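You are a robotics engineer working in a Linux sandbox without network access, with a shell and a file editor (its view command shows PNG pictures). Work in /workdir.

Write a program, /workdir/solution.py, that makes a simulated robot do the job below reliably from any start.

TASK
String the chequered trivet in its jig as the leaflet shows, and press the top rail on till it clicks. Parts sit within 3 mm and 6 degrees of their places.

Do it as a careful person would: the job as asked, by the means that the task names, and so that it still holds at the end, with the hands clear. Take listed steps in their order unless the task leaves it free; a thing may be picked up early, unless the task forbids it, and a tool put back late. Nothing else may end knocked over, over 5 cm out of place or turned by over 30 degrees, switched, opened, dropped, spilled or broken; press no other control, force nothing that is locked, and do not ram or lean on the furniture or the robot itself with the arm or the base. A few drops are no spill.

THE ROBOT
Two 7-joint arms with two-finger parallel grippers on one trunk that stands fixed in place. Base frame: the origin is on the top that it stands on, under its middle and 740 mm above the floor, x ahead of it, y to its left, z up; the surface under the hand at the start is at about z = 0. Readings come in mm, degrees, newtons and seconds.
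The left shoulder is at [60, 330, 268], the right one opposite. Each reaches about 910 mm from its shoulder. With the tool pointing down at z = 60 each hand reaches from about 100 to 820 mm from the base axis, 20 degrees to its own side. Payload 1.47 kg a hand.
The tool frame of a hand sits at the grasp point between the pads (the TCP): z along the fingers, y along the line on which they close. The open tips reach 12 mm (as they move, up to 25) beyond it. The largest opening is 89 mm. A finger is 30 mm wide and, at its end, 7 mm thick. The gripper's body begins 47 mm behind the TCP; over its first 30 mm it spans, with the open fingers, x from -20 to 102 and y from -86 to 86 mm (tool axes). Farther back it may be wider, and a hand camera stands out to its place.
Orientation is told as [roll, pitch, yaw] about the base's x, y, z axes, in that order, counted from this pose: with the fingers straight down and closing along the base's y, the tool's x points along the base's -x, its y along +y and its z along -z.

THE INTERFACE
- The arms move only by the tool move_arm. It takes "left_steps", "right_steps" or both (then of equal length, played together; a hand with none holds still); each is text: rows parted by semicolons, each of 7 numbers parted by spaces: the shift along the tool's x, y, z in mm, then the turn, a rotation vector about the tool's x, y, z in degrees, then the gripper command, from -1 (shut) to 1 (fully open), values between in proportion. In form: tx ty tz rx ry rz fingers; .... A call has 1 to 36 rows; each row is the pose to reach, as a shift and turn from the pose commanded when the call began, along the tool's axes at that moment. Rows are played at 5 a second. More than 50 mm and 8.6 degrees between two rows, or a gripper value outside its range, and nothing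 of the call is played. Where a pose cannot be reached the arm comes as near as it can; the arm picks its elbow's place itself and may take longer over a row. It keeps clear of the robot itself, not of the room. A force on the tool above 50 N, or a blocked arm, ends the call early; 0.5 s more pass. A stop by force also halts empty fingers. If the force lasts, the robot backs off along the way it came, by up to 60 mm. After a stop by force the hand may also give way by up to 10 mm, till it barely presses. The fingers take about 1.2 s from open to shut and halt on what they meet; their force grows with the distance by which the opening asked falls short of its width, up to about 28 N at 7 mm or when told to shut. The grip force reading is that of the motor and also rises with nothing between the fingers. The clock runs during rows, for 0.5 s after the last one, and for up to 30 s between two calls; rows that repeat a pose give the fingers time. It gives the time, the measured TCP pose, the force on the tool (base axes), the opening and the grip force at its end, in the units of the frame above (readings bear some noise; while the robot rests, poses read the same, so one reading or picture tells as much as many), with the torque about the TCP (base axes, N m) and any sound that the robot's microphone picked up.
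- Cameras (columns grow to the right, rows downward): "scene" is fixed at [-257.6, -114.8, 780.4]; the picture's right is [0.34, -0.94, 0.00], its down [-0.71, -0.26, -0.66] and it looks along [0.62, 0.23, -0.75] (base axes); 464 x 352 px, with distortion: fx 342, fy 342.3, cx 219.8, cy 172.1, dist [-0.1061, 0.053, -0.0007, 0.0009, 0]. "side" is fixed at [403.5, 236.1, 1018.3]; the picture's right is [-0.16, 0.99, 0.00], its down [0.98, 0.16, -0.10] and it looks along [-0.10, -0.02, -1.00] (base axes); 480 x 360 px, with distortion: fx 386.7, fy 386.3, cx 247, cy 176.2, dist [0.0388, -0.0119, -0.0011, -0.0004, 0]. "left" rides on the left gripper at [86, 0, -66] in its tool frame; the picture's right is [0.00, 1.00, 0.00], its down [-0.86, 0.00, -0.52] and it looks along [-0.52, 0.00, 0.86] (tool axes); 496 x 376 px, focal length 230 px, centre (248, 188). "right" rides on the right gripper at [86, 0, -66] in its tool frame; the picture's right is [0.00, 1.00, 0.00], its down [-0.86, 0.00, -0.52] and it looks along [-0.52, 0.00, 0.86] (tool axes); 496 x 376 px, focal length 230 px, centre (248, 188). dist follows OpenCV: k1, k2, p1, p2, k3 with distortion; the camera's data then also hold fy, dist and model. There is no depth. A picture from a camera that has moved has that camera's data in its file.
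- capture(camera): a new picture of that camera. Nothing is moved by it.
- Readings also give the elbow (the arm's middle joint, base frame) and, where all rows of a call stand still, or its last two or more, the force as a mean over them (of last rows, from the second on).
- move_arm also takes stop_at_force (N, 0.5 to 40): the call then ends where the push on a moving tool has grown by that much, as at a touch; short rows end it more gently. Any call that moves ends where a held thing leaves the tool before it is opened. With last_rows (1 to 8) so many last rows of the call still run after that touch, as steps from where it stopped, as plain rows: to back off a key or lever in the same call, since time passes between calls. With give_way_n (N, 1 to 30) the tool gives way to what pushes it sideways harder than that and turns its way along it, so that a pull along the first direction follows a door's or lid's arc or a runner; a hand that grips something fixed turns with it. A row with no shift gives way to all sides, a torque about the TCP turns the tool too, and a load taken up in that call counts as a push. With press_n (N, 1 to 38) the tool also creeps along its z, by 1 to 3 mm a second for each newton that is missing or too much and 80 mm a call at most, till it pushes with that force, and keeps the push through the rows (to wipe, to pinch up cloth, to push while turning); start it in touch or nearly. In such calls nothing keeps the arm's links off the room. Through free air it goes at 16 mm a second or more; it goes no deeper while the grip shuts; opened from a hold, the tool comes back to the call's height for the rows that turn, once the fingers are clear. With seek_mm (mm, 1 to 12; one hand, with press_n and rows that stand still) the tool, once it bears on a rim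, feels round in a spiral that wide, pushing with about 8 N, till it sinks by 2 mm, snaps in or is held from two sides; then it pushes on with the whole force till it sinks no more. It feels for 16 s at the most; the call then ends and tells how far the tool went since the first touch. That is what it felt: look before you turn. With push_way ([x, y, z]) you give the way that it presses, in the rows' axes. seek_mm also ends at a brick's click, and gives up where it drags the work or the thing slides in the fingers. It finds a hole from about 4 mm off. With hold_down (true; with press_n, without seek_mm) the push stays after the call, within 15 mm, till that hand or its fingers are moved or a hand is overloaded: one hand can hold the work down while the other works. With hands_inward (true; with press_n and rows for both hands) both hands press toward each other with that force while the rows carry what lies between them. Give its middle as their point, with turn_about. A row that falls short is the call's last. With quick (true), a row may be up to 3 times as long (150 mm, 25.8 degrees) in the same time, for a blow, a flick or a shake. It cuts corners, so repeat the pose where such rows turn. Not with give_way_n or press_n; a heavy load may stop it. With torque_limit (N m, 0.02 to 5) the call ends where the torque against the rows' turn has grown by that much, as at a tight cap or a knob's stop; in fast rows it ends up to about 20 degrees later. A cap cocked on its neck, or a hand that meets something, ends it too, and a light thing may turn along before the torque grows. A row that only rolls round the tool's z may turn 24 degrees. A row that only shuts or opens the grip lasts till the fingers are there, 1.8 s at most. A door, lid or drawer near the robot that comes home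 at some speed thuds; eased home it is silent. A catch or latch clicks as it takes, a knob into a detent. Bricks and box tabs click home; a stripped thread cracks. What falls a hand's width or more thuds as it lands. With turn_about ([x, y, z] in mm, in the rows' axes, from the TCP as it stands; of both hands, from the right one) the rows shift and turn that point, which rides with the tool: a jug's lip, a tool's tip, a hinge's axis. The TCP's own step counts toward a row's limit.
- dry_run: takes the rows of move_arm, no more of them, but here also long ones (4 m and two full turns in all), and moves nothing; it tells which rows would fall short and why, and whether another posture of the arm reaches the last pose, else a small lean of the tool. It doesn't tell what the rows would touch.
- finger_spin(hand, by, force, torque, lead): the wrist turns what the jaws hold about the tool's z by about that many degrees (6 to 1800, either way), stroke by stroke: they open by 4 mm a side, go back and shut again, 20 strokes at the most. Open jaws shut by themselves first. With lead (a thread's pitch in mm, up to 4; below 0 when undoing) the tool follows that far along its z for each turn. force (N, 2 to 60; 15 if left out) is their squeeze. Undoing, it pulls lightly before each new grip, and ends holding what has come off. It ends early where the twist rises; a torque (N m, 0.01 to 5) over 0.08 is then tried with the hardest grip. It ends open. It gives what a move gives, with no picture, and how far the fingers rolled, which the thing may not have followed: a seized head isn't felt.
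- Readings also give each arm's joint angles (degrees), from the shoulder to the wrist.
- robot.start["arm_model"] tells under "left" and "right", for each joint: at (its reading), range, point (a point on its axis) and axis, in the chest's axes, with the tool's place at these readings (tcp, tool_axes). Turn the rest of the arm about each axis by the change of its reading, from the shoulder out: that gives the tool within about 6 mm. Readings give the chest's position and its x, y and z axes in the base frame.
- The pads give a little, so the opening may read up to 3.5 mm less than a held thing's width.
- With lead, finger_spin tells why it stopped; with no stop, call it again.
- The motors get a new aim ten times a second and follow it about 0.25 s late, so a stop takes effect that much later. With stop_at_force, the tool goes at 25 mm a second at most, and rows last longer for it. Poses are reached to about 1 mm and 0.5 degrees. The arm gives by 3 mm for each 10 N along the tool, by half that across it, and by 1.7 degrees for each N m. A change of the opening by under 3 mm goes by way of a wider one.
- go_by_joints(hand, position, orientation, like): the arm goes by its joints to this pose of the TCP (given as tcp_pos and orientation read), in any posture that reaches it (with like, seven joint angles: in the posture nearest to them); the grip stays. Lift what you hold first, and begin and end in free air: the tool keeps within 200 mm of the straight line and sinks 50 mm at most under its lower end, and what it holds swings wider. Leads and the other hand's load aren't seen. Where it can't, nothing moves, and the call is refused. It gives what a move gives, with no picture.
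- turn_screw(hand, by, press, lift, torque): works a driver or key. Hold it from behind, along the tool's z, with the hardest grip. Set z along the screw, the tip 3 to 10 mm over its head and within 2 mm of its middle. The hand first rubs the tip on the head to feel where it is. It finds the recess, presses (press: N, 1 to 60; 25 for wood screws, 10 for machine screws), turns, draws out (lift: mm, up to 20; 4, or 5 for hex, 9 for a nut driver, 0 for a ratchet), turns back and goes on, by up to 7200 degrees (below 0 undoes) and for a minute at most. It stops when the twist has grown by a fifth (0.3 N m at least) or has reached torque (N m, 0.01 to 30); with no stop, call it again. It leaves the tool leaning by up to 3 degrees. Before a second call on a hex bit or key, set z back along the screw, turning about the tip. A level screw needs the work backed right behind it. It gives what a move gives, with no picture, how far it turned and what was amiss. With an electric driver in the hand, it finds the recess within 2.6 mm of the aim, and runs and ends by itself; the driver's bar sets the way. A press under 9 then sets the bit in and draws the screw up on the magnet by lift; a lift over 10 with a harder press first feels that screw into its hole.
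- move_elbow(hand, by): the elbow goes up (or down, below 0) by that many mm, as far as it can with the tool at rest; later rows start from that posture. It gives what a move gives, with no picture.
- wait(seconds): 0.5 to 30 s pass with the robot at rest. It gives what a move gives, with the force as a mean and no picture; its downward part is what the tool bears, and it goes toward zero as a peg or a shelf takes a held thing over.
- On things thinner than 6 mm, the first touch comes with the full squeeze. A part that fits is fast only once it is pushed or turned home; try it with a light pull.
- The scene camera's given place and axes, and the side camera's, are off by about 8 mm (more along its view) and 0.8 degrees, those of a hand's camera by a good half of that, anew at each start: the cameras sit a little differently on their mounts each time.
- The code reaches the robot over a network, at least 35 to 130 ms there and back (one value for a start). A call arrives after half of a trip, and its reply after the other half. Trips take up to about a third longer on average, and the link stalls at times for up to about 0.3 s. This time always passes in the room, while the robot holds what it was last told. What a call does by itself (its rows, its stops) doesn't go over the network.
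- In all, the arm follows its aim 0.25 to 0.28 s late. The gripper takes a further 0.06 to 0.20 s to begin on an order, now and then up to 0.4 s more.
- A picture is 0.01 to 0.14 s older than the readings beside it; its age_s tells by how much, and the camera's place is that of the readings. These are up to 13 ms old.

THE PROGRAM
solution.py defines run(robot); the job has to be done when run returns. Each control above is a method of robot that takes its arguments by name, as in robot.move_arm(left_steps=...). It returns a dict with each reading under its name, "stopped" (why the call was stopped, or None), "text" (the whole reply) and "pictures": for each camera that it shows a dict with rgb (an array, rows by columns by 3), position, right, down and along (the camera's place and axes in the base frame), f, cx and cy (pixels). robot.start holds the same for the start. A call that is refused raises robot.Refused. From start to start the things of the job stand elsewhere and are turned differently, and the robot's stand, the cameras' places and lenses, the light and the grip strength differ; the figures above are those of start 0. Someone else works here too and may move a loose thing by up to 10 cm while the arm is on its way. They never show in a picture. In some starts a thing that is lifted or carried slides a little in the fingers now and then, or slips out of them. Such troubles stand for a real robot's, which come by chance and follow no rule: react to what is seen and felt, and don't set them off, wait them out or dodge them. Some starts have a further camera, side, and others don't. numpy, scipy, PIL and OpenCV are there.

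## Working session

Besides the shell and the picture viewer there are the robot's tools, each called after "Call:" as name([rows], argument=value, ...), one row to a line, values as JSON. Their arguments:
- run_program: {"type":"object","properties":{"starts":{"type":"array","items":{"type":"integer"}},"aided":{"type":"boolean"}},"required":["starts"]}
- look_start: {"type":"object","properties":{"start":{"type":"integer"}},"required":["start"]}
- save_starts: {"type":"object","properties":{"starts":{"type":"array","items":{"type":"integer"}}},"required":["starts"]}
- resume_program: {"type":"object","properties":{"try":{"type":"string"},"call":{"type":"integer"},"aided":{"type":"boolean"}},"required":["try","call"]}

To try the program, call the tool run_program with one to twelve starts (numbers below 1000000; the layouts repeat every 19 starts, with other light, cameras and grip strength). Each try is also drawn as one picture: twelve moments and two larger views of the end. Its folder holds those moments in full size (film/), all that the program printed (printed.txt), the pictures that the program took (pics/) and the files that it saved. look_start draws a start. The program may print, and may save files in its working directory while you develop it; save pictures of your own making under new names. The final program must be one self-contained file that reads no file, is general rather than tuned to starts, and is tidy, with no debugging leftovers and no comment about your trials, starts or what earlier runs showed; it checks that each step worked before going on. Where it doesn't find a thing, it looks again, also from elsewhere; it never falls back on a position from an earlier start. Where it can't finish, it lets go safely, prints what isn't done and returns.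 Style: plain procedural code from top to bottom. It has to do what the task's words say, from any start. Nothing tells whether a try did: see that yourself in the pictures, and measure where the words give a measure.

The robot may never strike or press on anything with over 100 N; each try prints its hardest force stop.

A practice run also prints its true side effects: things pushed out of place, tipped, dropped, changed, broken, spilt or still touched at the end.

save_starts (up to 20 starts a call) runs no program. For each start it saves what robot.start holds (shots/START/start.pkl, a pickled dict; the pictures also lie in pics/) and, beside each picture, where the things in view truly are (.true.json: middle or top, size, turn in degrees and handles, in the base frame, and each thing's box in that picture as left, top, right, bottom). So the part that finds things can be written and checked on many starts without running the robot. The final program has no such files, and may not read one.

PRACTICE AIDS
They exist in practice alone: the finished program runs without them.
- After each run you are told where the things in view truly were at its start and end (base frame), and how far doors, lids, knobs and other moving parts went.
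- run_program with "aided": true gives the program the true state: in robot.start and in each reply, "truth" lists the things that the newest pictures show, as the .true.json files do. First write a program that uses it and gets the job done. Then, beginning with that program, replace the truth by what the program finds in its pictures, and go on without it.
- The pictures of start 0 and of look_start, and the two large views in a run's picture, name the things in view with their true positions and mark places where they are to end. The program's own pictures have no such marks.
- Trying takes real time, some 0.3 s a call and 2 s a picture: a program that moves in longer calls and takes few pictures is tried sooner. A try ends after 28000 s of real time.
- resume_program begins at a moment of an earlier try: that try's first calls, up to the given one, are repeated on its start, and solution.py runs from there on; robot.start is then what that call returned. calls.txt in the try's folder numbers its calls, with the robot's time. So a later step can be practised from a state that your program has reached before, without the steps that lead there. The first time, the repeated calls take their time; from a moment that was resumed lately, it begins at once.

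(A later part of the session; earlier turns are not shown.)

Call:
run_program(starts=[216,217,218,219,220,221,222,223,224,225,226,227])

```text
start 216: the program ran to its end; ended at 665 s after 455 calls; force stops 0; side effects: none; picture: runs/037_start216/film.png
truly, at the start (base frame, mm): rod rail middle [400.0, 210.0, 72.0], turned -90.0 degrees; large pale block middle [223.0, 166.0, 19.0], turned 177.0 degrees; large dark block middle [182.0, -289.0, 10.0], turned -40.0 degrees; large pale block middle [202.0, -20.0, 19.0], turned -97.0 degrees; large dark block middle [274.0, -285.0, 10.0], turned 81.0 degrees; large pale block middle [344.0, 279.0, 19.0], turned 88.0 degrees; large dark block middle [210.0, -196.0, 10.0], turned 10.0 degrees; large pale block middle [392.0, 32.0, 19.0], turned 85.0 degrees; large dark block middle [191.0, 95.0, 10.0], turned -156.0 degrees; large pale block middle [362.0, 81.0, 19.0], turned 154.0 degrees; large dark block middle [307.0, 165.0, 10.0], turned -173.0 degrees; large pale block middle [105.0, 199.0, 19.0], turned 72.0 degrees; large dark block middle [44.0, -179.0, 10.0], turned 72.0 degrees; top rail middle [338.0, -365.0, 10.0], turned -175.0 degrees; trivet leaflet middle [545.0, 57.0, 133.0], turned -88.0 degrees; rail holder middle [400.0, 210.0, 13.0], turned -90.0 degrees
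truly, at the end (base frame, mm): rod rail middle [280.0, -10.0, 68.0], turned 90.0 degrees; large pale block middle [280.0, 19.0, 52.0], turned 90.0 degrees; large dark block middle [281.0, 29.0, 81.0], turned 90.0 degrees; large pale block middle [280.0, -59.0, 52.0], turned -90.0 degrees; large dark block middle [280.0, -49.0, 100.0], turned 90.0 degrees; large pale block middle [280.0, 0.0, 91.0], turned 90.0 degrees; large dark block middle [280.0, -49.0, 81.0], turned 90.0 degrees; large pale block middle [280.0, -39.0, 52.0], turned 90.0 degrees; large dark block middle [280.0, -10.0, 43.0], turned -90.0 degrees; large pale block middle [280.0, 38.0, 52.0], turned 90.0 degrees; large dark block middle [281.0, -10.0, 62.0], turned -90.0 degrees; large pale block middle [281.0, -20.0, 91.0], turned 90.0 degrees; large dark block middle [281.0, 28.0, 100.0], turned 90.0 degrees; top rail middle [280.0, -10.0, 120.0], turned -90.0 degrees; axle middle [410.0, -785.0, 69.0], turned -90.0 degrees; axle middle [410.0, -830.0, 69.0], turned -90.0 degrees
Trying again, as the part slipped out of the fingers.
Trying again, as the part slipped out of the fingers.
The trivet is strung and the top rail has clicked.

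start 217: the program ran to its end; ended at 633 s after 453 calls; force stops 0; side effects: none; picture: runs/037_start217/film.png
truly, at the start (base frame, mm): rod rail middle [412.0, 165.0, 72.0], turned -89.0 degrees; large pale block middle [337.0, 132.0, 19.0], turned -34.0 degrees; large dark block middle [412.0, -174.0, 10.0], turned 116.0 degrees; large pale block middle [73.0, 148.0, 19.0], turned -67.0 degrees; large dark block middle [377.0, -324.0, 10.0], turned -17.0 degrees; large pale block middle [199.0, 169.0, 19.0], turned 107.0 degrees; large dark block middle [383.0, -51.0, 10.0], turned 64.0 degrees; large pale block middle [144.0, 91.0, 19.0], turned 88.0 degrees; large dark block middle [138.0, -1.0, 10.0], turned 121.0 degrees; large pale block middle [81.0, 201.0, 19.0], turned 61.0 degrees; large dark block middle [191.0, 44.0, 10.0], turned -60.0 degrees; large pale block middle [182.0, 264.0, 19.0], turned 78.0 degrees; large dark block middle [358.0, -180.0, 10.0], turned -55.0 degrees; top rail middle [162.0, -259.0, 10.0], turned 119.0 degrees; trivet leaflet middle [564.0, -42.0, 133.0], turned -90.0 degrees; rail holder middle [412.0, 165.0, 13.0], turned -89.0 degrees
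truly, at the end (base frame, mm): rod rail middle [280.0, -10.0, 68.0], turned -90.0 degrees; large pale block middle [280.0, -59.0, 52.0], turned -90.0 degrees; large dark block middle [280.0, 30.0, 81.0], turned 90.0 degrees; large pale block middle [280.0, 19.0, 52.0], turned -90.0 degrees; large dark block middle [280.0, 30.0, 100.0], turned 90.0 degrees; large pale block middle [280.0, 38.0, 52.0], turned 90.0 degrees; large dark block middle [280.0, -49.0, 100.0], turned 90.0 degrees; large pale block middle [280.0, -39.0, 52.0], turned 89.0 degrees; large dark block middle [280.0, -10.0, 62.0], turned 90.0 degrees; large pale block middle [280.0, -1.0, 91.0], turned -90.0 degrees; large dark block middle [279.0, -10.0, 43.0], turned -90.0 degrees; large pale block middle [280.0, -20.0, 91.0], turned 90.0 degrees; large dark block middle [280.0, -49.0, 81.0], turned -90.0 degrees; top rail middle [280.0, -10.0, 120.0], turned 90.0 degrees; axle middle [410.0, -785.0, 69.0], turned -90.0 degrees; axle middle [410.0, -830.0, 69.0], turned -90.0 degrees
Trying again, as the part slipped out of the fingers.
The trivet is strung and the top rail has clicked.

start 218: the program ran to its end; ended at 698 s after 466 calls; force stops 0; side effects: none; picture: runs/037_start218/film.png
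truly, at the start (base frame, mm): rod rail middle [333.0, 140.0, 72.0], turned -106.0 degrees; large pale block middle [57.0, 60.0, 19.0], turned -58.0 degrees; large dark block middle [428.0, -123.0, 10.0], turned 12.0 degrees; large pale block middle [176.0, 58.0, 19.0], turned -14.0 degrees; large dark block middle [170.0, -267.0, 10.0], turned 172.0 degrees; large pale block middle [149.0, -34.0, 19.0], turned -19.0 degrees; large dark block middle [407.0, -25.0, 10.0], turned 101.0 degrees; large pale block middle [217.0, 210.0, 19.0], turned -66.0 degrees; large dark block middle [154.0, -189.0, 10.0], turned 164.0 degrees; large pale block middle [180.0, 18.0, 19.0], turned -59.0 degrees; large dark block middle [218.0, -378.0, 10.0], turned 49.0 degrees; large pale block middle [254.0, 145.0, 19.0], turned -72.0 degrees; large dark block middle [315.0, -434.0, 10.0], turned -145.0 degrees; top rail middle [373.0, -229.0, 10.0], turned 103.0 degrees; rail holder middle [333.0, 140.0, 13.0], turned -106.0 degrees; trivet leaflet middle [569.0, -60.0, 133.0], turned -90.0 degrees
truly, at the end (base frame, mm): rod rail middle [280.0, -60.0, 68.0], turned -90.0 degrees; large pale block middle [280.0, -70.0, 91.0], turned -90.0 degrees; large dark block middle [280.0, -60.0, 62.0], turned 89.0 degrees; large pale block middle [280.0, -11.0, 52.0], turned -90.0 degrees; large dark block middle [279.0, -99.0, 81.0], turned -90.0 degrees; large pale block middle [279.0, -89.0, 52.0], turned 90.0 degrees; large dark block middle [280.0, -60.0, 43.0], turned 90.0 degrees; large pale block middle [280.0, -50.0, 91.0], turned 89.0 degrees; large dark block middle [279.0, -99.0, 100.0], turned -90.0 degrees; large pale block middle [279.0, -109.0, 52.0], turned -90.0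 degrees; large dark block middle [280.0, -21.0, 81.0], turned -90.0 degrees; large pale block middle [280.0, -31.0, 52.0], turned -91.0 degrees; large dark block middle [280.0, -21.0, 100.0], turned -90.0 degrees; top rail middle [280.0, -60.0, 120.0], turned 90.0 degrees; axle middle [410.0, -835.0, 69.0], turned -90.0 degrees; axle middle [410.0, -880.0, 69.0], turned -90.0 degrees
Trying again, as the part slipped out of the fingers.
Trying again, as the part slipped out of the fingers.
The trivet is strung and the top rail has clicked.

start 219: the program ran to its end; ended at 816 s after 520 calls; force stops 0; side effects: none; picture: runs/037_start219/film.png
truly, at the start (base frame, mm): rod rail middle [435.0, 220.0, 72.0], turned -81.0 degrees; large pale block middle [433.0, 44.0, 19.0], turned -167.0 degrees; large dark block middle [478.0, -46.0, 10.0], turned 72.0 degrees; large pale block middle [257.0, 259.0, 19.0], turned -102.0 degrees; large dark block middle [159.0, -22.0, 10.0], turned 179.0 degrees; large pale block middle [433.0, 472.0, 19.0], turned 127.0 degrees; large dark block middle [170.0, -181.0, 10.0], turned 152.0 degrees; large pale block middle [411.0, 108.0, 19.0], turned -61.0 degrees; large dark block middle [197.0, 23.0, 10.0], turned 80.0 degrees; large pale block middle [192.0, 84.0, 19.0], turned -71.0 degrees; large dark block middle [259.0, -65.0, 10.0], turned -128.0 degrees; large pale block middle [236.0, 1.0, 19.0], turned -72.0 degrees; large dark block middle [337.0, -201.0, 10.0], turned -173.0 degrees; top rail middle [255.0, -318.0, 10.0], turned 144.0 degrees; trivet leaflet middle [606.0, 11.0, 133.0], turned -89.0 degrees; rail holder middle [435.0, 220.0, 13.0], turned -81.0 degrees
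truly, at the end (base frame, mm): rod rail middle [330.0, 40.0, 68.0], turned 90.0 degrees; large pale block middle [330.0, 11.0, 52.0], turned 90.0 degrees; large dark block middle [330.0, 1.0, 81.0], turned 89.0 degrees; large pale block middle [330.0, 30.0, 91.0], turned -90.0 degrees; large dark block middle [330.0, 1.0, 100.0], turned 90.0 degrees; large pale block middle [330.0, 49.0, 91.0], turned 90.0 degrees; large dark block middle [331.0, 79.0, 100.0], turned 90.0 degrees; large pale block middle [331.0, 88.0, 52.0], turned -90.0 degrees; large dark block middle [331.0, 40.0, 43.0], turned 90.0 degrees; large pale block middle [331.0, 69.0, 52.0], turned -90.0 degrees; large dark block middle [330.0, 40.0, 62.0], turned -90.0 degrees; large pale block middle [330.0, -8.0, 52.0], turned -90.0 degrees; large dark block middle [331.0, 79.0, 81.0], turned -90.0 degrees; top rail middle [330.0, 40.0, 120.0], turned 90.0 degrees; ribbed roller middle [275.0, -745.0, 25.0], turned -90.0 degrees
Trying again, as the right hand did not get there (it fell short).
The trivet is strung and the top rail has clicked.

start 220: the program ran to its end; ended at 544 s after 363 calls; force stops 0; side effects: none; picture: runs/037_start220/film.png
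truly, at the start (base frame, mm): rod rail middle [434.0, 197.0, 72.0], turned -88.0 degrees; large pale block middle [316.0, 248.0, 19.0], turned 136.0 degrees; large dark block middle [338.0, -382.0, 10.0], turned -36.0 degrees; large pale block middle [221.0, 63.0, 19.0], turned 87.0 degrees; large dark block middle [223.0, -243.0, 10.0], turned -46.0 degrees; large pale block middle [170.0, 220.0, 19.0], turned 15.0 degrees; large dark block middle [265.0, -139.0, 10.0], turned -167.0 degrees; large pale block middle [210.0, -24.0, 19.0], turned -61.0 degrees; large dark block middle [373.0, -197.0, 10.0], turned -71.0 degrees; large pale block middle [371.0, 199.0, 19.0], turned 21.0 degrees; large dark block middle [476.0, -104.0, 10.0], turned 111.0 degrees; large pale block middle [268.0, 146.0, 19.0], turned -120.0 degrees; large dark block middle [315.0, -313.0, 10.0], turned 175.0 degrees; top rail middle [439.0, 47.0, 10.0], turned 57.0 degrees; rail holder middle [434.0, 197.0, 13.0], turned -88.0 degrees; trivet leaflet middle [619.0, -10.0, 133.0], turned -90.0 degrees
truly, at the end (base frame, mm): rod rail middle [330.0, -10.0, 68.0], turned 90.0 degrees; large pale block middle [330.0, -21.0, 91.0], turned 90.0 degrees; large dark block middle [329.0, 28.0, 100.0], turned 90.0 degrees; large pale block middle [331.0, -40.0, 52.0], turned 90.0 degrees; large dark block middle [331.0, -50.0, 100.0], turned -90.0 degrees; large pale block middle [330.0, -1.0, 91.0], turned 90.0 degrees; large dark block middle [330.0, -11.0, 43.0], turned -89.0 degrees; large pale block middle [330.0, -59.0, 52.0], turned -90.0 degrees; large dark block middle [330.0, -11.0, 62.0], turned -89.0 degrees; large pale block middle [329.0, 18.0, 52.0], turned -89.0 degrees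; large dark block middle [330.0, -50.0, 81.0], turned 90.0 degrees; large pale block middle [329.0, 38.0, 52.0], turned -89.0 degrees; large dark block middle [329.0, 28.0, 81.0], turned -90.0 degrees; top rail middle [330.0, -10.0, 120.0], turned 91.0 degrees; axle middle [460.0, -785.0, 69.0], turned -90.0 degrees; axle middle [460.0, -830.0, 69.0], turned -90.0 degrees
The trivet is strung and the top rail has clicked.

start 221: the program ran to its end; ended at 717 s after 480 calls; force stops 0; side effects: none; picture: runs/037_start221/film.png
truly, at the start (base frame, mm): rod rail middle [324.0, 574.0, 72.0], turned -105.0 degrees; large pale block middle [234.0, 458.0, 19.0], turned -87.0 degrees; large dark block middle [396.0, 155.0, 10.0], turned -51.0 degrees; large pale block middle [209.0, 326.0, 19.0], turned -9.0 degrees; large dark block middle [173.0, 282.0, 10.0], turned 126.0 degrees; large pale block middle [407.0, 342.0, 19.0], turned -93.0 degrees; large dark block middle [86.0, 146.0, 10.0], turned 14.0 degrees; large pale block middle [405.0, 468.0, 19.0], turned -169.0 degrees; large dark block middle [476.0, 160.0, 10.0], turned 159.0 degrees; large pale block middle [136.0, 616.0, 19.0], turned -74.0 degrees; large dark block middle [475.0, 389.0, 10.0], turned -150.0 degrees; large pale block middle [417.0, 632.0, 19.0], turned 10.0 degrees; large dark block middle [429.0, 233.0, 10.0], turned 120.0 degrees; top rail middle [276.0, 177.0, 10.0], turned -77.0 degrees; rail holder middle [324.0, 574.0, 13.0], turned -105.0 degrees; trivet leaflet middle [619.0, 340.0, 133.0], turned -90.0 degrees
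truly, at the end (base frame, mm): rod rail middle [330.0, 340.0, 68.0], turned -90.0 degrees; large pale block middle [329.0, 368.0, 52.0], turned 90.0 degrees; large dark block middle [329.0, 378.0, 81.0], turned -90.0 degrees; large pale block middle [329.0, 311.0, 52.0], turned 90.0 degrees; large dark block middle [329.0, 300.0, 81.0], turned 90.0 degrees; large pale block middle [329.0, 291.0, 52.0], turned -90.0 degrees; large dark block middle [329.0, 379.0, 100.0], turned 90.0 degrees; large pale block middle [329.0, 388.0, 52.0], turned -90.0 degrees; large dark block middle [329.0, 300.0, 100.0], turned 90.0 degrees; large pale block middle [330.0, 349.0, 91.0], turned -90.0 degrees; large dark block middle [330.0, 340.0, 43.0], turned -90.0 degrees; large pale block middle [329.0, 330.0, 91.0], turned -90.0 degrees; large dark block middle [329.0, 340.0, 62.0], turned 90.0 degrees; top rail middle [330.0, 340.0, 120.0], turned -90.0 degrees; axle middle [460.0, -435.0, 69.0], turned -90.0 degrees; axle middle [460.0, -480.0, 69.0], turned -90.0 degrees
The trivet is strung and the top rail has clicked.

start 222: the program ran to its end; ended at 686 s after 476 calls; force stops 0; side effects: none; picture: runs/037_start222/film.png
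truly, at the start (base frame, mm): rod rail middle [419.0, 248.0, 72.0], turned -97.0 degrees; large pale block middle [417.0, 45.0, 19.0], turned -121.0 degrees; large dark block middle [291.0, -280.0, 10.0], turned 31.0 degrees; large pale block middle [268.0, 141.0, 19.0], turned 20.0 degrees; large dark block middle [432.0, -111.0, 10.0], turned 56.0 degrees; large pale block middle [432.0, 394.0, 19.0], turned -78.0 degrees; large dark block middle [340.0, -76.0, 10.0], turned -24.0 degrees; large pale block middle [222.0, 240.0, 19.0], turned -45.0 degrees; large dark block middle [376.0, -18.0, 10.0], turned -118.0 degrees; large pale block middle [199.0, 292.0, 19.0], turned -140.0 degrees; large dark block middle [331.0, -186.0, 10.0], turned 94.0 degrees; large pale block middle [162.0, 52.0, 19.0], turned -84.0 degrees; large dark block middle [507.0, -276.0, 10.0], turned 6.0 degrees; top rail middle [168.0, -221.0, 10.0], turned 44.0 degrees; rail holder middle [419.0, 248.0, 13.0], turned -97.0 degrees; trivet leaflet middle [569.0, -10.0, 133.0], turned -90.0 degrees
truly, at the end (base frame, mm): rod rail middle [280.0, -10.0, 68.0], turned -90.0 degrees; large pale block middle [279.0, -40.0, 52.0], turned -90.0 degrees; large dark block middle [280.0, 28.0, 81.0], turned 90.0 degrees; large pale block middle [280.0, 38.0, 52.0], turned -91.0 degrees; large dark block middle [279.0, -50.0, 81.0], turned 90.0 degrees; large pale block middle [280.0, -1.0, 91.0], turned -90.0 degrees; large dark block middle [280.0, -11.0, 62.0], turned 90.0 degrees; large pale block middle [280.0, 19.0, 52.0], turned -90.0 degrees; large dark block middle [281.0, -10.0, 43.0], turned -91.0 degrees; large pale block middle [280.0, -21.0, 91.0], turned -91.0 degrees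; large dark block middle [279.0, -50.0, 100.0], turned 90.0 degrees; large pale block middle [279.0, -59.0, 52.0], turned -90.0 degrees; large dark block middle [280.0, 29.0, 100.0], turned 90.0 degrees; top rail middle [280.0, -10.0, 120.0], turned -90.0 degrees; axle middle [410.0, -785.0, 69.0], turned -90.0 degrees; axle middle [410.0, -830.0, 69.0], turned -90.0 degrees
Trying again, as the part slipped out of the fingers.
Trying again, as the part slipped out of the fingers.
The trivet is strung and the top rail has clicked.

start 223: the program ran to its end; ended at 592 s after 386 calls; force stops 0; side effects: none; picture: runs/037_start223/film.png
truly, at the start (base frame, mm): rod rail middle [357.0, 151.0, 72.0], turned -72.0 degrees; large pale block middle [180.0, -35.0, 19.0], turned -11.0 degrees; large dark block middle [127.0, 19.0, 10.0], turned 39.0 degrees; large pale block middle [244.0, -186.0, 19.0], turned -136.0 degrees; large dark block middle [344.0, -261.0, 10.0], turned -119.0 degrees; large pale block middle [248.0, 106.0, 19.0], turned 93.0 degrees; large dark block middle [425.0, -161.0, 10.0], turned -177.0 degrees; large pale block middle [488.0, 18.0, 19.0], turned 168.0 degrees; large dark block middle [494.0, -374.0, 10.0], turned 53.0 degrees; large pale block middle [134.0, 201.0, 19.0], turned -97.0 degrees; large dark block middle [486.0, -127.0, 10.0], turned -127.0 degrees; large pale block middle [459.0, 307.0, 19.0], turned 26.0 degrees; large dark block middle [410.0, -30.0, 10.0], turned 174.0 degrees; top rail middle [234.0, -371.0, 10.0], turned -155.0 degrees; rail holder middle [357.0, 151.0, 13.0], turned -72.0 degrees; trivet leaflet middle [619.0, -60.0, 133.0], turned -90.0 degrees
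truly, at the end (base frame, mm): rod rail middle [330.0, -60.0, 68.0], turned -90.0 degrees; large pale block middle [331.0, -109.0, 52.0], turned 90.0 degrees; large dark block middle [329.0, -21.0, 100.0], turned 90.0 degrees; large pale block middle [331.0, -89.0, 52.0], turned -90.0 degrees; large dark block middle [331.0, -100.0, 100.0], turned -90.0 degrees; large pale block middle [329.0, -31.0, 52.0], turned 90.0 degrees; large dark block middle [330.0, -60.0, 62.0], turned -90.0 degrees; large pale block middle [330.0, -12.0, 52.0], turned 90.0 degrees; large dark block middle [329.0, -21.0, 81.0], turned 90.0 degrees; large pale block middle [331.0, -70.0, 91.0], turned -90.0 degrees; large dark block middle [331.0, -99.0, 81.0], turned -90.0 degrees; large pale block middle [331.0, -51.0, 91.0], turned -89.0 degrees; large dark block middle [331.0, -60.0, 43.0], turned -90.0 degrees; top rail middle [330.0, -60.0, 120.0], turned -90.0 degrees; axle middle [460.0, -835.0, 69.0], turned -90.0 degrees; ribbed roller middle [350.0, -845.0, 25.0], turned -90.0 degrees
The trivet is strung and the top rail has clicked.

start 224: the program ran to its end; ended at 805 s after 573 calls; force stops 0; side effects: none; picture: runs/037_start224/film.png
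truly, at the start (base frame, mm): rod rail middle [442.0, 185.0, 72.0], turned -82.0 degrees; large pale block middle [450.0, -4.0, 19.0], turned 76.0 degrees; large dark block middle [158.0, 36.0, 10.0], turned -128.0 degrees; large pale block middle [469.0, 55.0, 19.0], turned -75.0 degrees; large dark block middle [344.0, -419.0, 10.0], turned -169.0 degrees; large pale block middle [390.0, 346.0, 19.0], turned 36.0 degrees; large dark block middle [260.0, -225.0, 10.0], turned 92.0 degrees; large pale block middle [132.0, 124.0, 19.0], turned 48.0 degrees; large dark block middle [449.0, -316.0, 10.0], turned 158.0 degrees; large pale block middle [182.0, -121.0, 19.0], turned -8.0 degrees; large dark block middle [152.0, -428.0, 10.0], turned 36.0 degrees; large pale block middle [325.0, 218.0, 19.0], turned -34.0 degrees; large dark block middle [258.0, -29.0, 10.0], turned -68.0 degrees; top rail middle [311.0, -356.0, 10.0], turned -167.0 degrees; rail holder middle [442.0, 185.0, 13.0], turned -82.0 degrees; trivet leaflet middle [599.0, -10.0, 133.0], turned -88.0 degrees
truly, at the end (base frame, mm): rod rail middle [330.0, -60.0, 68.0], turned -90.0 degrees; large pale block middle [329.0, -109.0, 52.0], turned 90.0 degrees; large dark block middle [330.0, -60.0, 43.0], turned -89.0 degrees; large pale block middle [330.0, -12.0, 52.0], turned -90.0 degrees; large dark block middle [330.0, -21.0, 81.0], turned -90.0 degrees; large pale block middle [330.0, -51.0, 91.0], turned 90.0 degrees; large dark block middle [330.0, -99.0, 81.0], turned 89.0 degrees; large pale block middle [330.0, -70.0, 91.0], turned 90.0 degrees; large dark block middle [330.0, -99.0, 100.0], turned -91.0 degrees; large pale block middle [330.0, -89.0, 52.0], turned 90.0 degrees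; large dark block middle [330.0, -21.0, 100.0], turned 90.0 degrees; large pale block middle [330.0, -31.0, 52.0], turned -90.0 degrees; large dark block middle [329.0, -60.0, 62.0], turned 90.0 degrees; top rail middle [330.0, -60.0, 120.0], turned -90.0 degrees; axle middle [460.0, -835.0, 69.0], turned -90.0 degrees; ribbed roller middle [350.0, -845.0, 25.0], turned -90.0 degrees
Trying again, as the part slipped out of the fingers.
Trying again, as the part slipped out of the fingers.
Trying again, as the part slipped out of the fingers.
Trying again, as the part slipped out of the fingers.
Trying again, as the part slipped out of the fingers.
The trivet is strung and the top rail has clicked.

start 225: the program ran to its end; ended at 656 s after 461 calls; force stops 0; side effects: none; picture: runs/037_start225/film.png
truly, at the start (base frame, mm): rod rail middle [470.0, 97.0, 72.0], turned -74.0 degrees; large pale block middle [202.0, -21.0, 19.0], turned -20.0 degrees; large dark block middle [287.0, -384.0, 10.0], turned 100.0 degrees; large pale block middle [152.0, 169.0, 19.0], turned 69.0 degrees; large dark block middle [362.0, -354.0, 10.0], turned -107.0 degrees; large pale block middle [235.0, 44.0, 19.0], turned -162.0 degrees; large dark block middle [214.0, -293.0, 10.0], turned -33.0 degrees; large pale block middle [162.0, 89.0, 19.0], turned 98.0 degrees; large dark block middle [342.0, -410.0, 10.0], turned -59.0 degrees; large pale block middle [300.0, 227.0, 19.0], turned 6.0 degrees; large dark block middle [258.0, -201.0, 10.0], turned -114.0 degrees; large pale block middle [418.0, -156.0, 19.0], turned 94.0 degrees; large dark block middle [263.0, -585.0, 10.0], turned -41.0 degrees; top rail middle [202.0, -367.0, 10.0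], turned 32.0 degrees; rail holder middle [470.0, 97.0, 13.0], turned -74.0 degrees; trivet leaflet middle [538.0, -242.0, 133.0], turned -90.0 degrees
truly, at the end (base frame, mm): rod rail middle [330.0, -160.0, 68.0], turned -90.0 degrees; large pale block middle [330.0, -190.0, 52.0], turned -90.0 degrees; large dark block middle [330.0, -200.0, 81.0], turned 90.0 degrees; large pale block middle [330.0, -170.0, 91.0], turned 90.0 degrees; large dark block middle [331.0, -161.0, 62.0], turned -90.0 degrees; large pale block middle [330.0, -112.0, 52.0], turned -90.0 degrees; large dark block middle [330.0, -121.0, 100.0], turned 90.0 degrees; large pale block middle [330.0, -131.0, 52.0], turned 90.0 degrees; large dark block middle [330.0, -199.0, 100.0], turned -90.0 degrees; large pale block middle [331.0, -151.0, 91.0], turned -90.0 degrees; large dark block middle [330.0, -160.0, 43.0], turned 91.0 degrees; large pale block middle [330.0, -209.0, 52.0], turned 89.0 degrees; large dark block middle [330.0, -121.0, 81.0], turned 90.0 degrees; top rail middle [330.0, -160.0, 120.0], turned 90.0 degrees
Trying again, as the left hand did not get there (it fell short).
Trying again, as the part is no longer where it was seen.
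The trivet is strung and the top rail has clicked.

start 226: the program ran to its end; ended at 505 s after 337 calls; force stops 0; side effects: none; picture: runs/037_start226/film.png
truly, at the start (base frame, mm): rod rail middle [410.0, 182.0, 72.0], turned -88.0 degrees; large pale block middle [394.0, 321.0, 19.0], turned -70.0 degrees; large dark block middle [299.0, 126.0, 10.0], turned -163.0 degrees; large pale block middle [416.0, -32.0, 19.0], turned 150.0 degrees; large dark block middle [195.0, -191.0, 10.0], turned -69.0 degrees; large pale block middle [248.0, 121.0, 19.0], turned -114.0 degrees; large dark block middle [226.0, -67.0, 10.0], turned -118.0 degrees; large pale block middle [238.0, 200.0, 19.0], turned 136.0 degrees; large dark block middle [428.0, 54.0, 10.0], turned 77.0 degrees; large pale block middle [465.0, 112.0, 19.0], turned 174.0 degrees; large dark block middle [497.0, -278.0, 10.0], turned 148.0 degrees; large pale block middle [347.0, 173.0, 19.0], turned -31.0 degrees; large dark block middle [321.0, -284.0, 10.0], turned 138.0 degrees; top rail middle [414.0, -218.0, 10.0], turned 96.0 degrees; rail holder middle [410.0, 182.0, 13.0], turned -88.0 degrees; trivet leaflet middle [620.0, 61.0, 133.0], turned -91.0 degrees
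truly, at the end (base frame, mm): rod rail middle [330.0, -10.0, 68.0], turned -90.0 degrees; large pale block middle [330.0, -1.0, 91.0], turned -90.0 degrees; large dark block middle [330.0, -49.0, 81.0], turned 89.0 degrees; large pale block middle [329.0, -59.0, 52.0], turned 91.0 degrees; large dark block middle [330.0, 29.0, 100.0], turned -89.0 degrees; large pale block middle [331.0, -40.0, 52.0], turned -89.0 degrees; large dark block middle [331.0, -11.0, 62.0], turned -89.0 degrees; large pale block middle [330.0, -20.0, 91.0], turned 90.0 degrees; large dark block middle [330.0, -10.0, 43.0], turned 91.0 degrees; large pale block middle [329.0, 39.0, 52.0], turned 91.0 degrees; large dark block middle [330.0, 28.0, 81.0], turned -89.0 degrees; large pale block middle [330.0, 19.0, 52.0], turned -89.0 degrees; large dark block middle [330.0, -49.0, 100.0], turned -91.0 degrees; top rail middle [330.0, -10.0, 120.0], turned 91.0 degrees; axle middle [460.0, -785.0, 69.0], turned -90.0 degrees; axle middle [460.0, -830.0, 69.0], turned -90.0 degrees
The trivet is strung and the top rail has clicked.

start 227: the program ran to its end; ended at 623 s after 434 calls; force stops 0; side effects: none; picture: runs/037_start227/film.png
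truly, at the start (base frame, mm): rod rail middle [437.0, 147.0, 72.0], turned -109.0 degrees; large pale block middle [55.0, 190.0, 19.0], turned -4.0 degrees; large dark block middle [248.0, 143.0, 10.0], turned -166.0 degrees; large pale block middle [245.0, 72.0, 19.0], turned 138.0 degrees; large dark block middle [456.0, -239.0, 10.0], turned -26.0 degrees; large pale block middle [314.0, 267.0, 19.0], turned -33.0 degrees; large dark block middle [381.0, -219.0, 10.0], turned -87.0 degrees; large pale block middle [240.0, -88.0, 19.0], turned -113.0 degrees; large dark block middle [467.0, -108.0, 10.0], turned -93.0 degrees; large pale block middle [254.0, -40.0, 19.0], turned -21.0 degrees; large dark block middle [166.0, 28.0, 10.0], turned 173.0 degrees; large pale block middle [281.0, 185.0, 19.0], turned 128.0 degrees; large dark block middle [313.0, -173.0, 10.0], turned -129.0 degrees; top rail middle [403.0, -98.0, 10.0], turned 124.0 degrees; trivet leaflet middle [610.0, -9.0, 133.0], turned -88.0 degrees; rail holder middle [437.0, 147.0, 13.0], turned -109.0 degrees
truly, at the end (base frame, mm): rod rail middle [330.0, -10.0, 68.0], turned -90.0 degrees; large pale block middle [331.0, 0.0, 91.0], turned 90.0 degrees; large dark block middle [330.0, -10.0, 43.0], turned -90.0 degrees; large pale block middle [329.0, 20.0, 52.0], turned 90.0 degrees; large dark block middle [329.0, 29.0, 100.0], turned 90.0 degrees; large pale block middle [331.0, -59.0, 52.0], turned -90.0 degrees; large dark block middle [331.0, -10.0, 62.0], turned -90.0 degrees; large pale block middle [329.0, 39.0, 52.0], turned -90.0 degrees; large dark block middle [331.0, -49.0, 100.0], turned -90.0 degrees; large pale block middle [331.0, -39.0, 52.0], turned -90.0 degrees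; large dark block middle [329.0, 29.0, 81.0], turned 90.0 degrees; large pale block middle [330.0, -19.0, 91.0], turned 90.0 degrees; large dark block middle [331.0, -49.0, 81.0], turned -90.0 degrees; top rail middle [330.0, -10.0, 120.0], turned -90.0 degrees; axle middle [460.0, -785.0, 69.0], turned -90.0 degrees; axle middle [460.0, -830.0, 69.0], turned -90.0 degrees
Trying again, as the fingers did not shut on the part.
The trivet is strung and the top rail has clicked.
```

```bash
cd /workdir && md5sum solution.py bak/final_037.py runs/037_start216/solution.py && ls runs/037_start224 runs/037_start224/film && head -c 1500 runs/037_start224/calls.txt; echo; for d in runs/037_start*; do echo "$d slips=$(grep -c slipped $d/printed.txt) other=$(grep -v 'slipped\|is strung' $d/printed.txt | tr '\n' ' ')"; done
```

```text
d508156dfe9e387e8deef195a38a918b  solution.py
d508156dfe9e387e8deef195a38a918b  bak/final_037.py
d508156dfe9e387e8deef195a38a918b  runs/037_start216/solution.py
runs/037_start224:
calls.txt
film
film.png
pics
printed.txt
solution.py

runs/037_start224/film:
00_0s.png
01_23s.png
02_75s.png
03_105s.png
04_147s.png
05_190s.png
06_268s.png
07_335s.png
08_465s.png
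09_576s.png
10_752s.png
11_805s.png
1 2.7 s dry_run
2 5.3 s move_arm
3 7.9 s move_arm
4 8.0 s dry_run
5 10.5 s move_arm
6 11.5 s move_elbow
7 11.6 s capture
8 11.7 s dry_run
9 14.9 s move_arm
10 14.9 s capture
11 15.7 s dry_run
12 19.7 s move_arm
13 19.8 s capture
14 20.5 s dry_run
15 23.2 s move_arm
16 23.2 s capture
17 24.0 s dry_run
18 27.2 s move_arm
19 27.3 s capture
20 28.1 s dry_run
21 31.2 s move_arm
22 33.4 s move_arm
23 33.5 s dry_run
24 35.7 s move_arm
25 36.9 s move_elbow
26 37.0 s capture
27 37.1 s dry_run
28 40.7 s move_arm
29 40.8 s capture
30 41.8 s dry_run
31 45.0 s move_arm
32 45.0 s capture
33 45.8 s dry_run
34 48.2 s move_arm
35 50.6 s move_arm
36 52.3 s move_elbow
37 52.3 s capture
38 53.1 s dry_run
39 55.5 s move_arm
40 55.5 s capture
41 67.3 s dry_run
42 69.5 s move_arm
43 71.8 s move_arm
44 71.8 s dry_run
45 71.9 s dry_run
46 75.3 s move_arm
47 77.9 s move_arm
48 80.5 s move_arm
49 80.5 s capture
50 81.6 s move_arm
51 82.4 s move_arm
52 82.5 s capture
53 86.5 s move_arm
54 88.3 s move_arm
55 89.7 s move_arm
56 92.3 s move_arm
57 104.7 s move_arm
58 105.5 s move_arm
59 110.9 s move_arm
60 113.5 s move_arm
61 114.3 s move_arm
62 116.9 s move_arm
63 117.7 s move_arm
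64 120.3 s move_arm
65 121.1 s move_arm
66 123.7 s move_arm
67 124.4 s move_arm
68 127.0 s move_arm
69 128.2 s move_arm
70 129.8 s move_arm
71 131.0 s move_arm
72 132.4 s move_arm
73 132.6 s dry_run
74 132.7 s dry_run
75 134.0 s move_arm
76 134.3 s capture
77 135.8 s move_arm
78 137.2 s move_arm
79 137.2 s capture
80 139.2 s mov
runs/037_start216 slips=2 other=
runs/037_start217 slips=1 other=
runs/037_start218 slips=2 other=
runs/037_start219 slips=0 other=Trying again, as the right hand did not get there (it fell short). 
runs/037_start220 slips=0 other=
runs/037_start221 slips=0 other=
runs/037_start222 slips=2 other=
runs/037_start223 slips=0 other=
runs/037_start224 slips=5 other=
runs/037_start225 slips=0 other=Trying again, as the left hand did not get there (it fell short). Trying again, as the part is no longer where it was seen. 
runs/037_start226 slips=0 other=
runs/037_start227 slips=0 other=Trying again, as the fingers did not shut on the part. 
```

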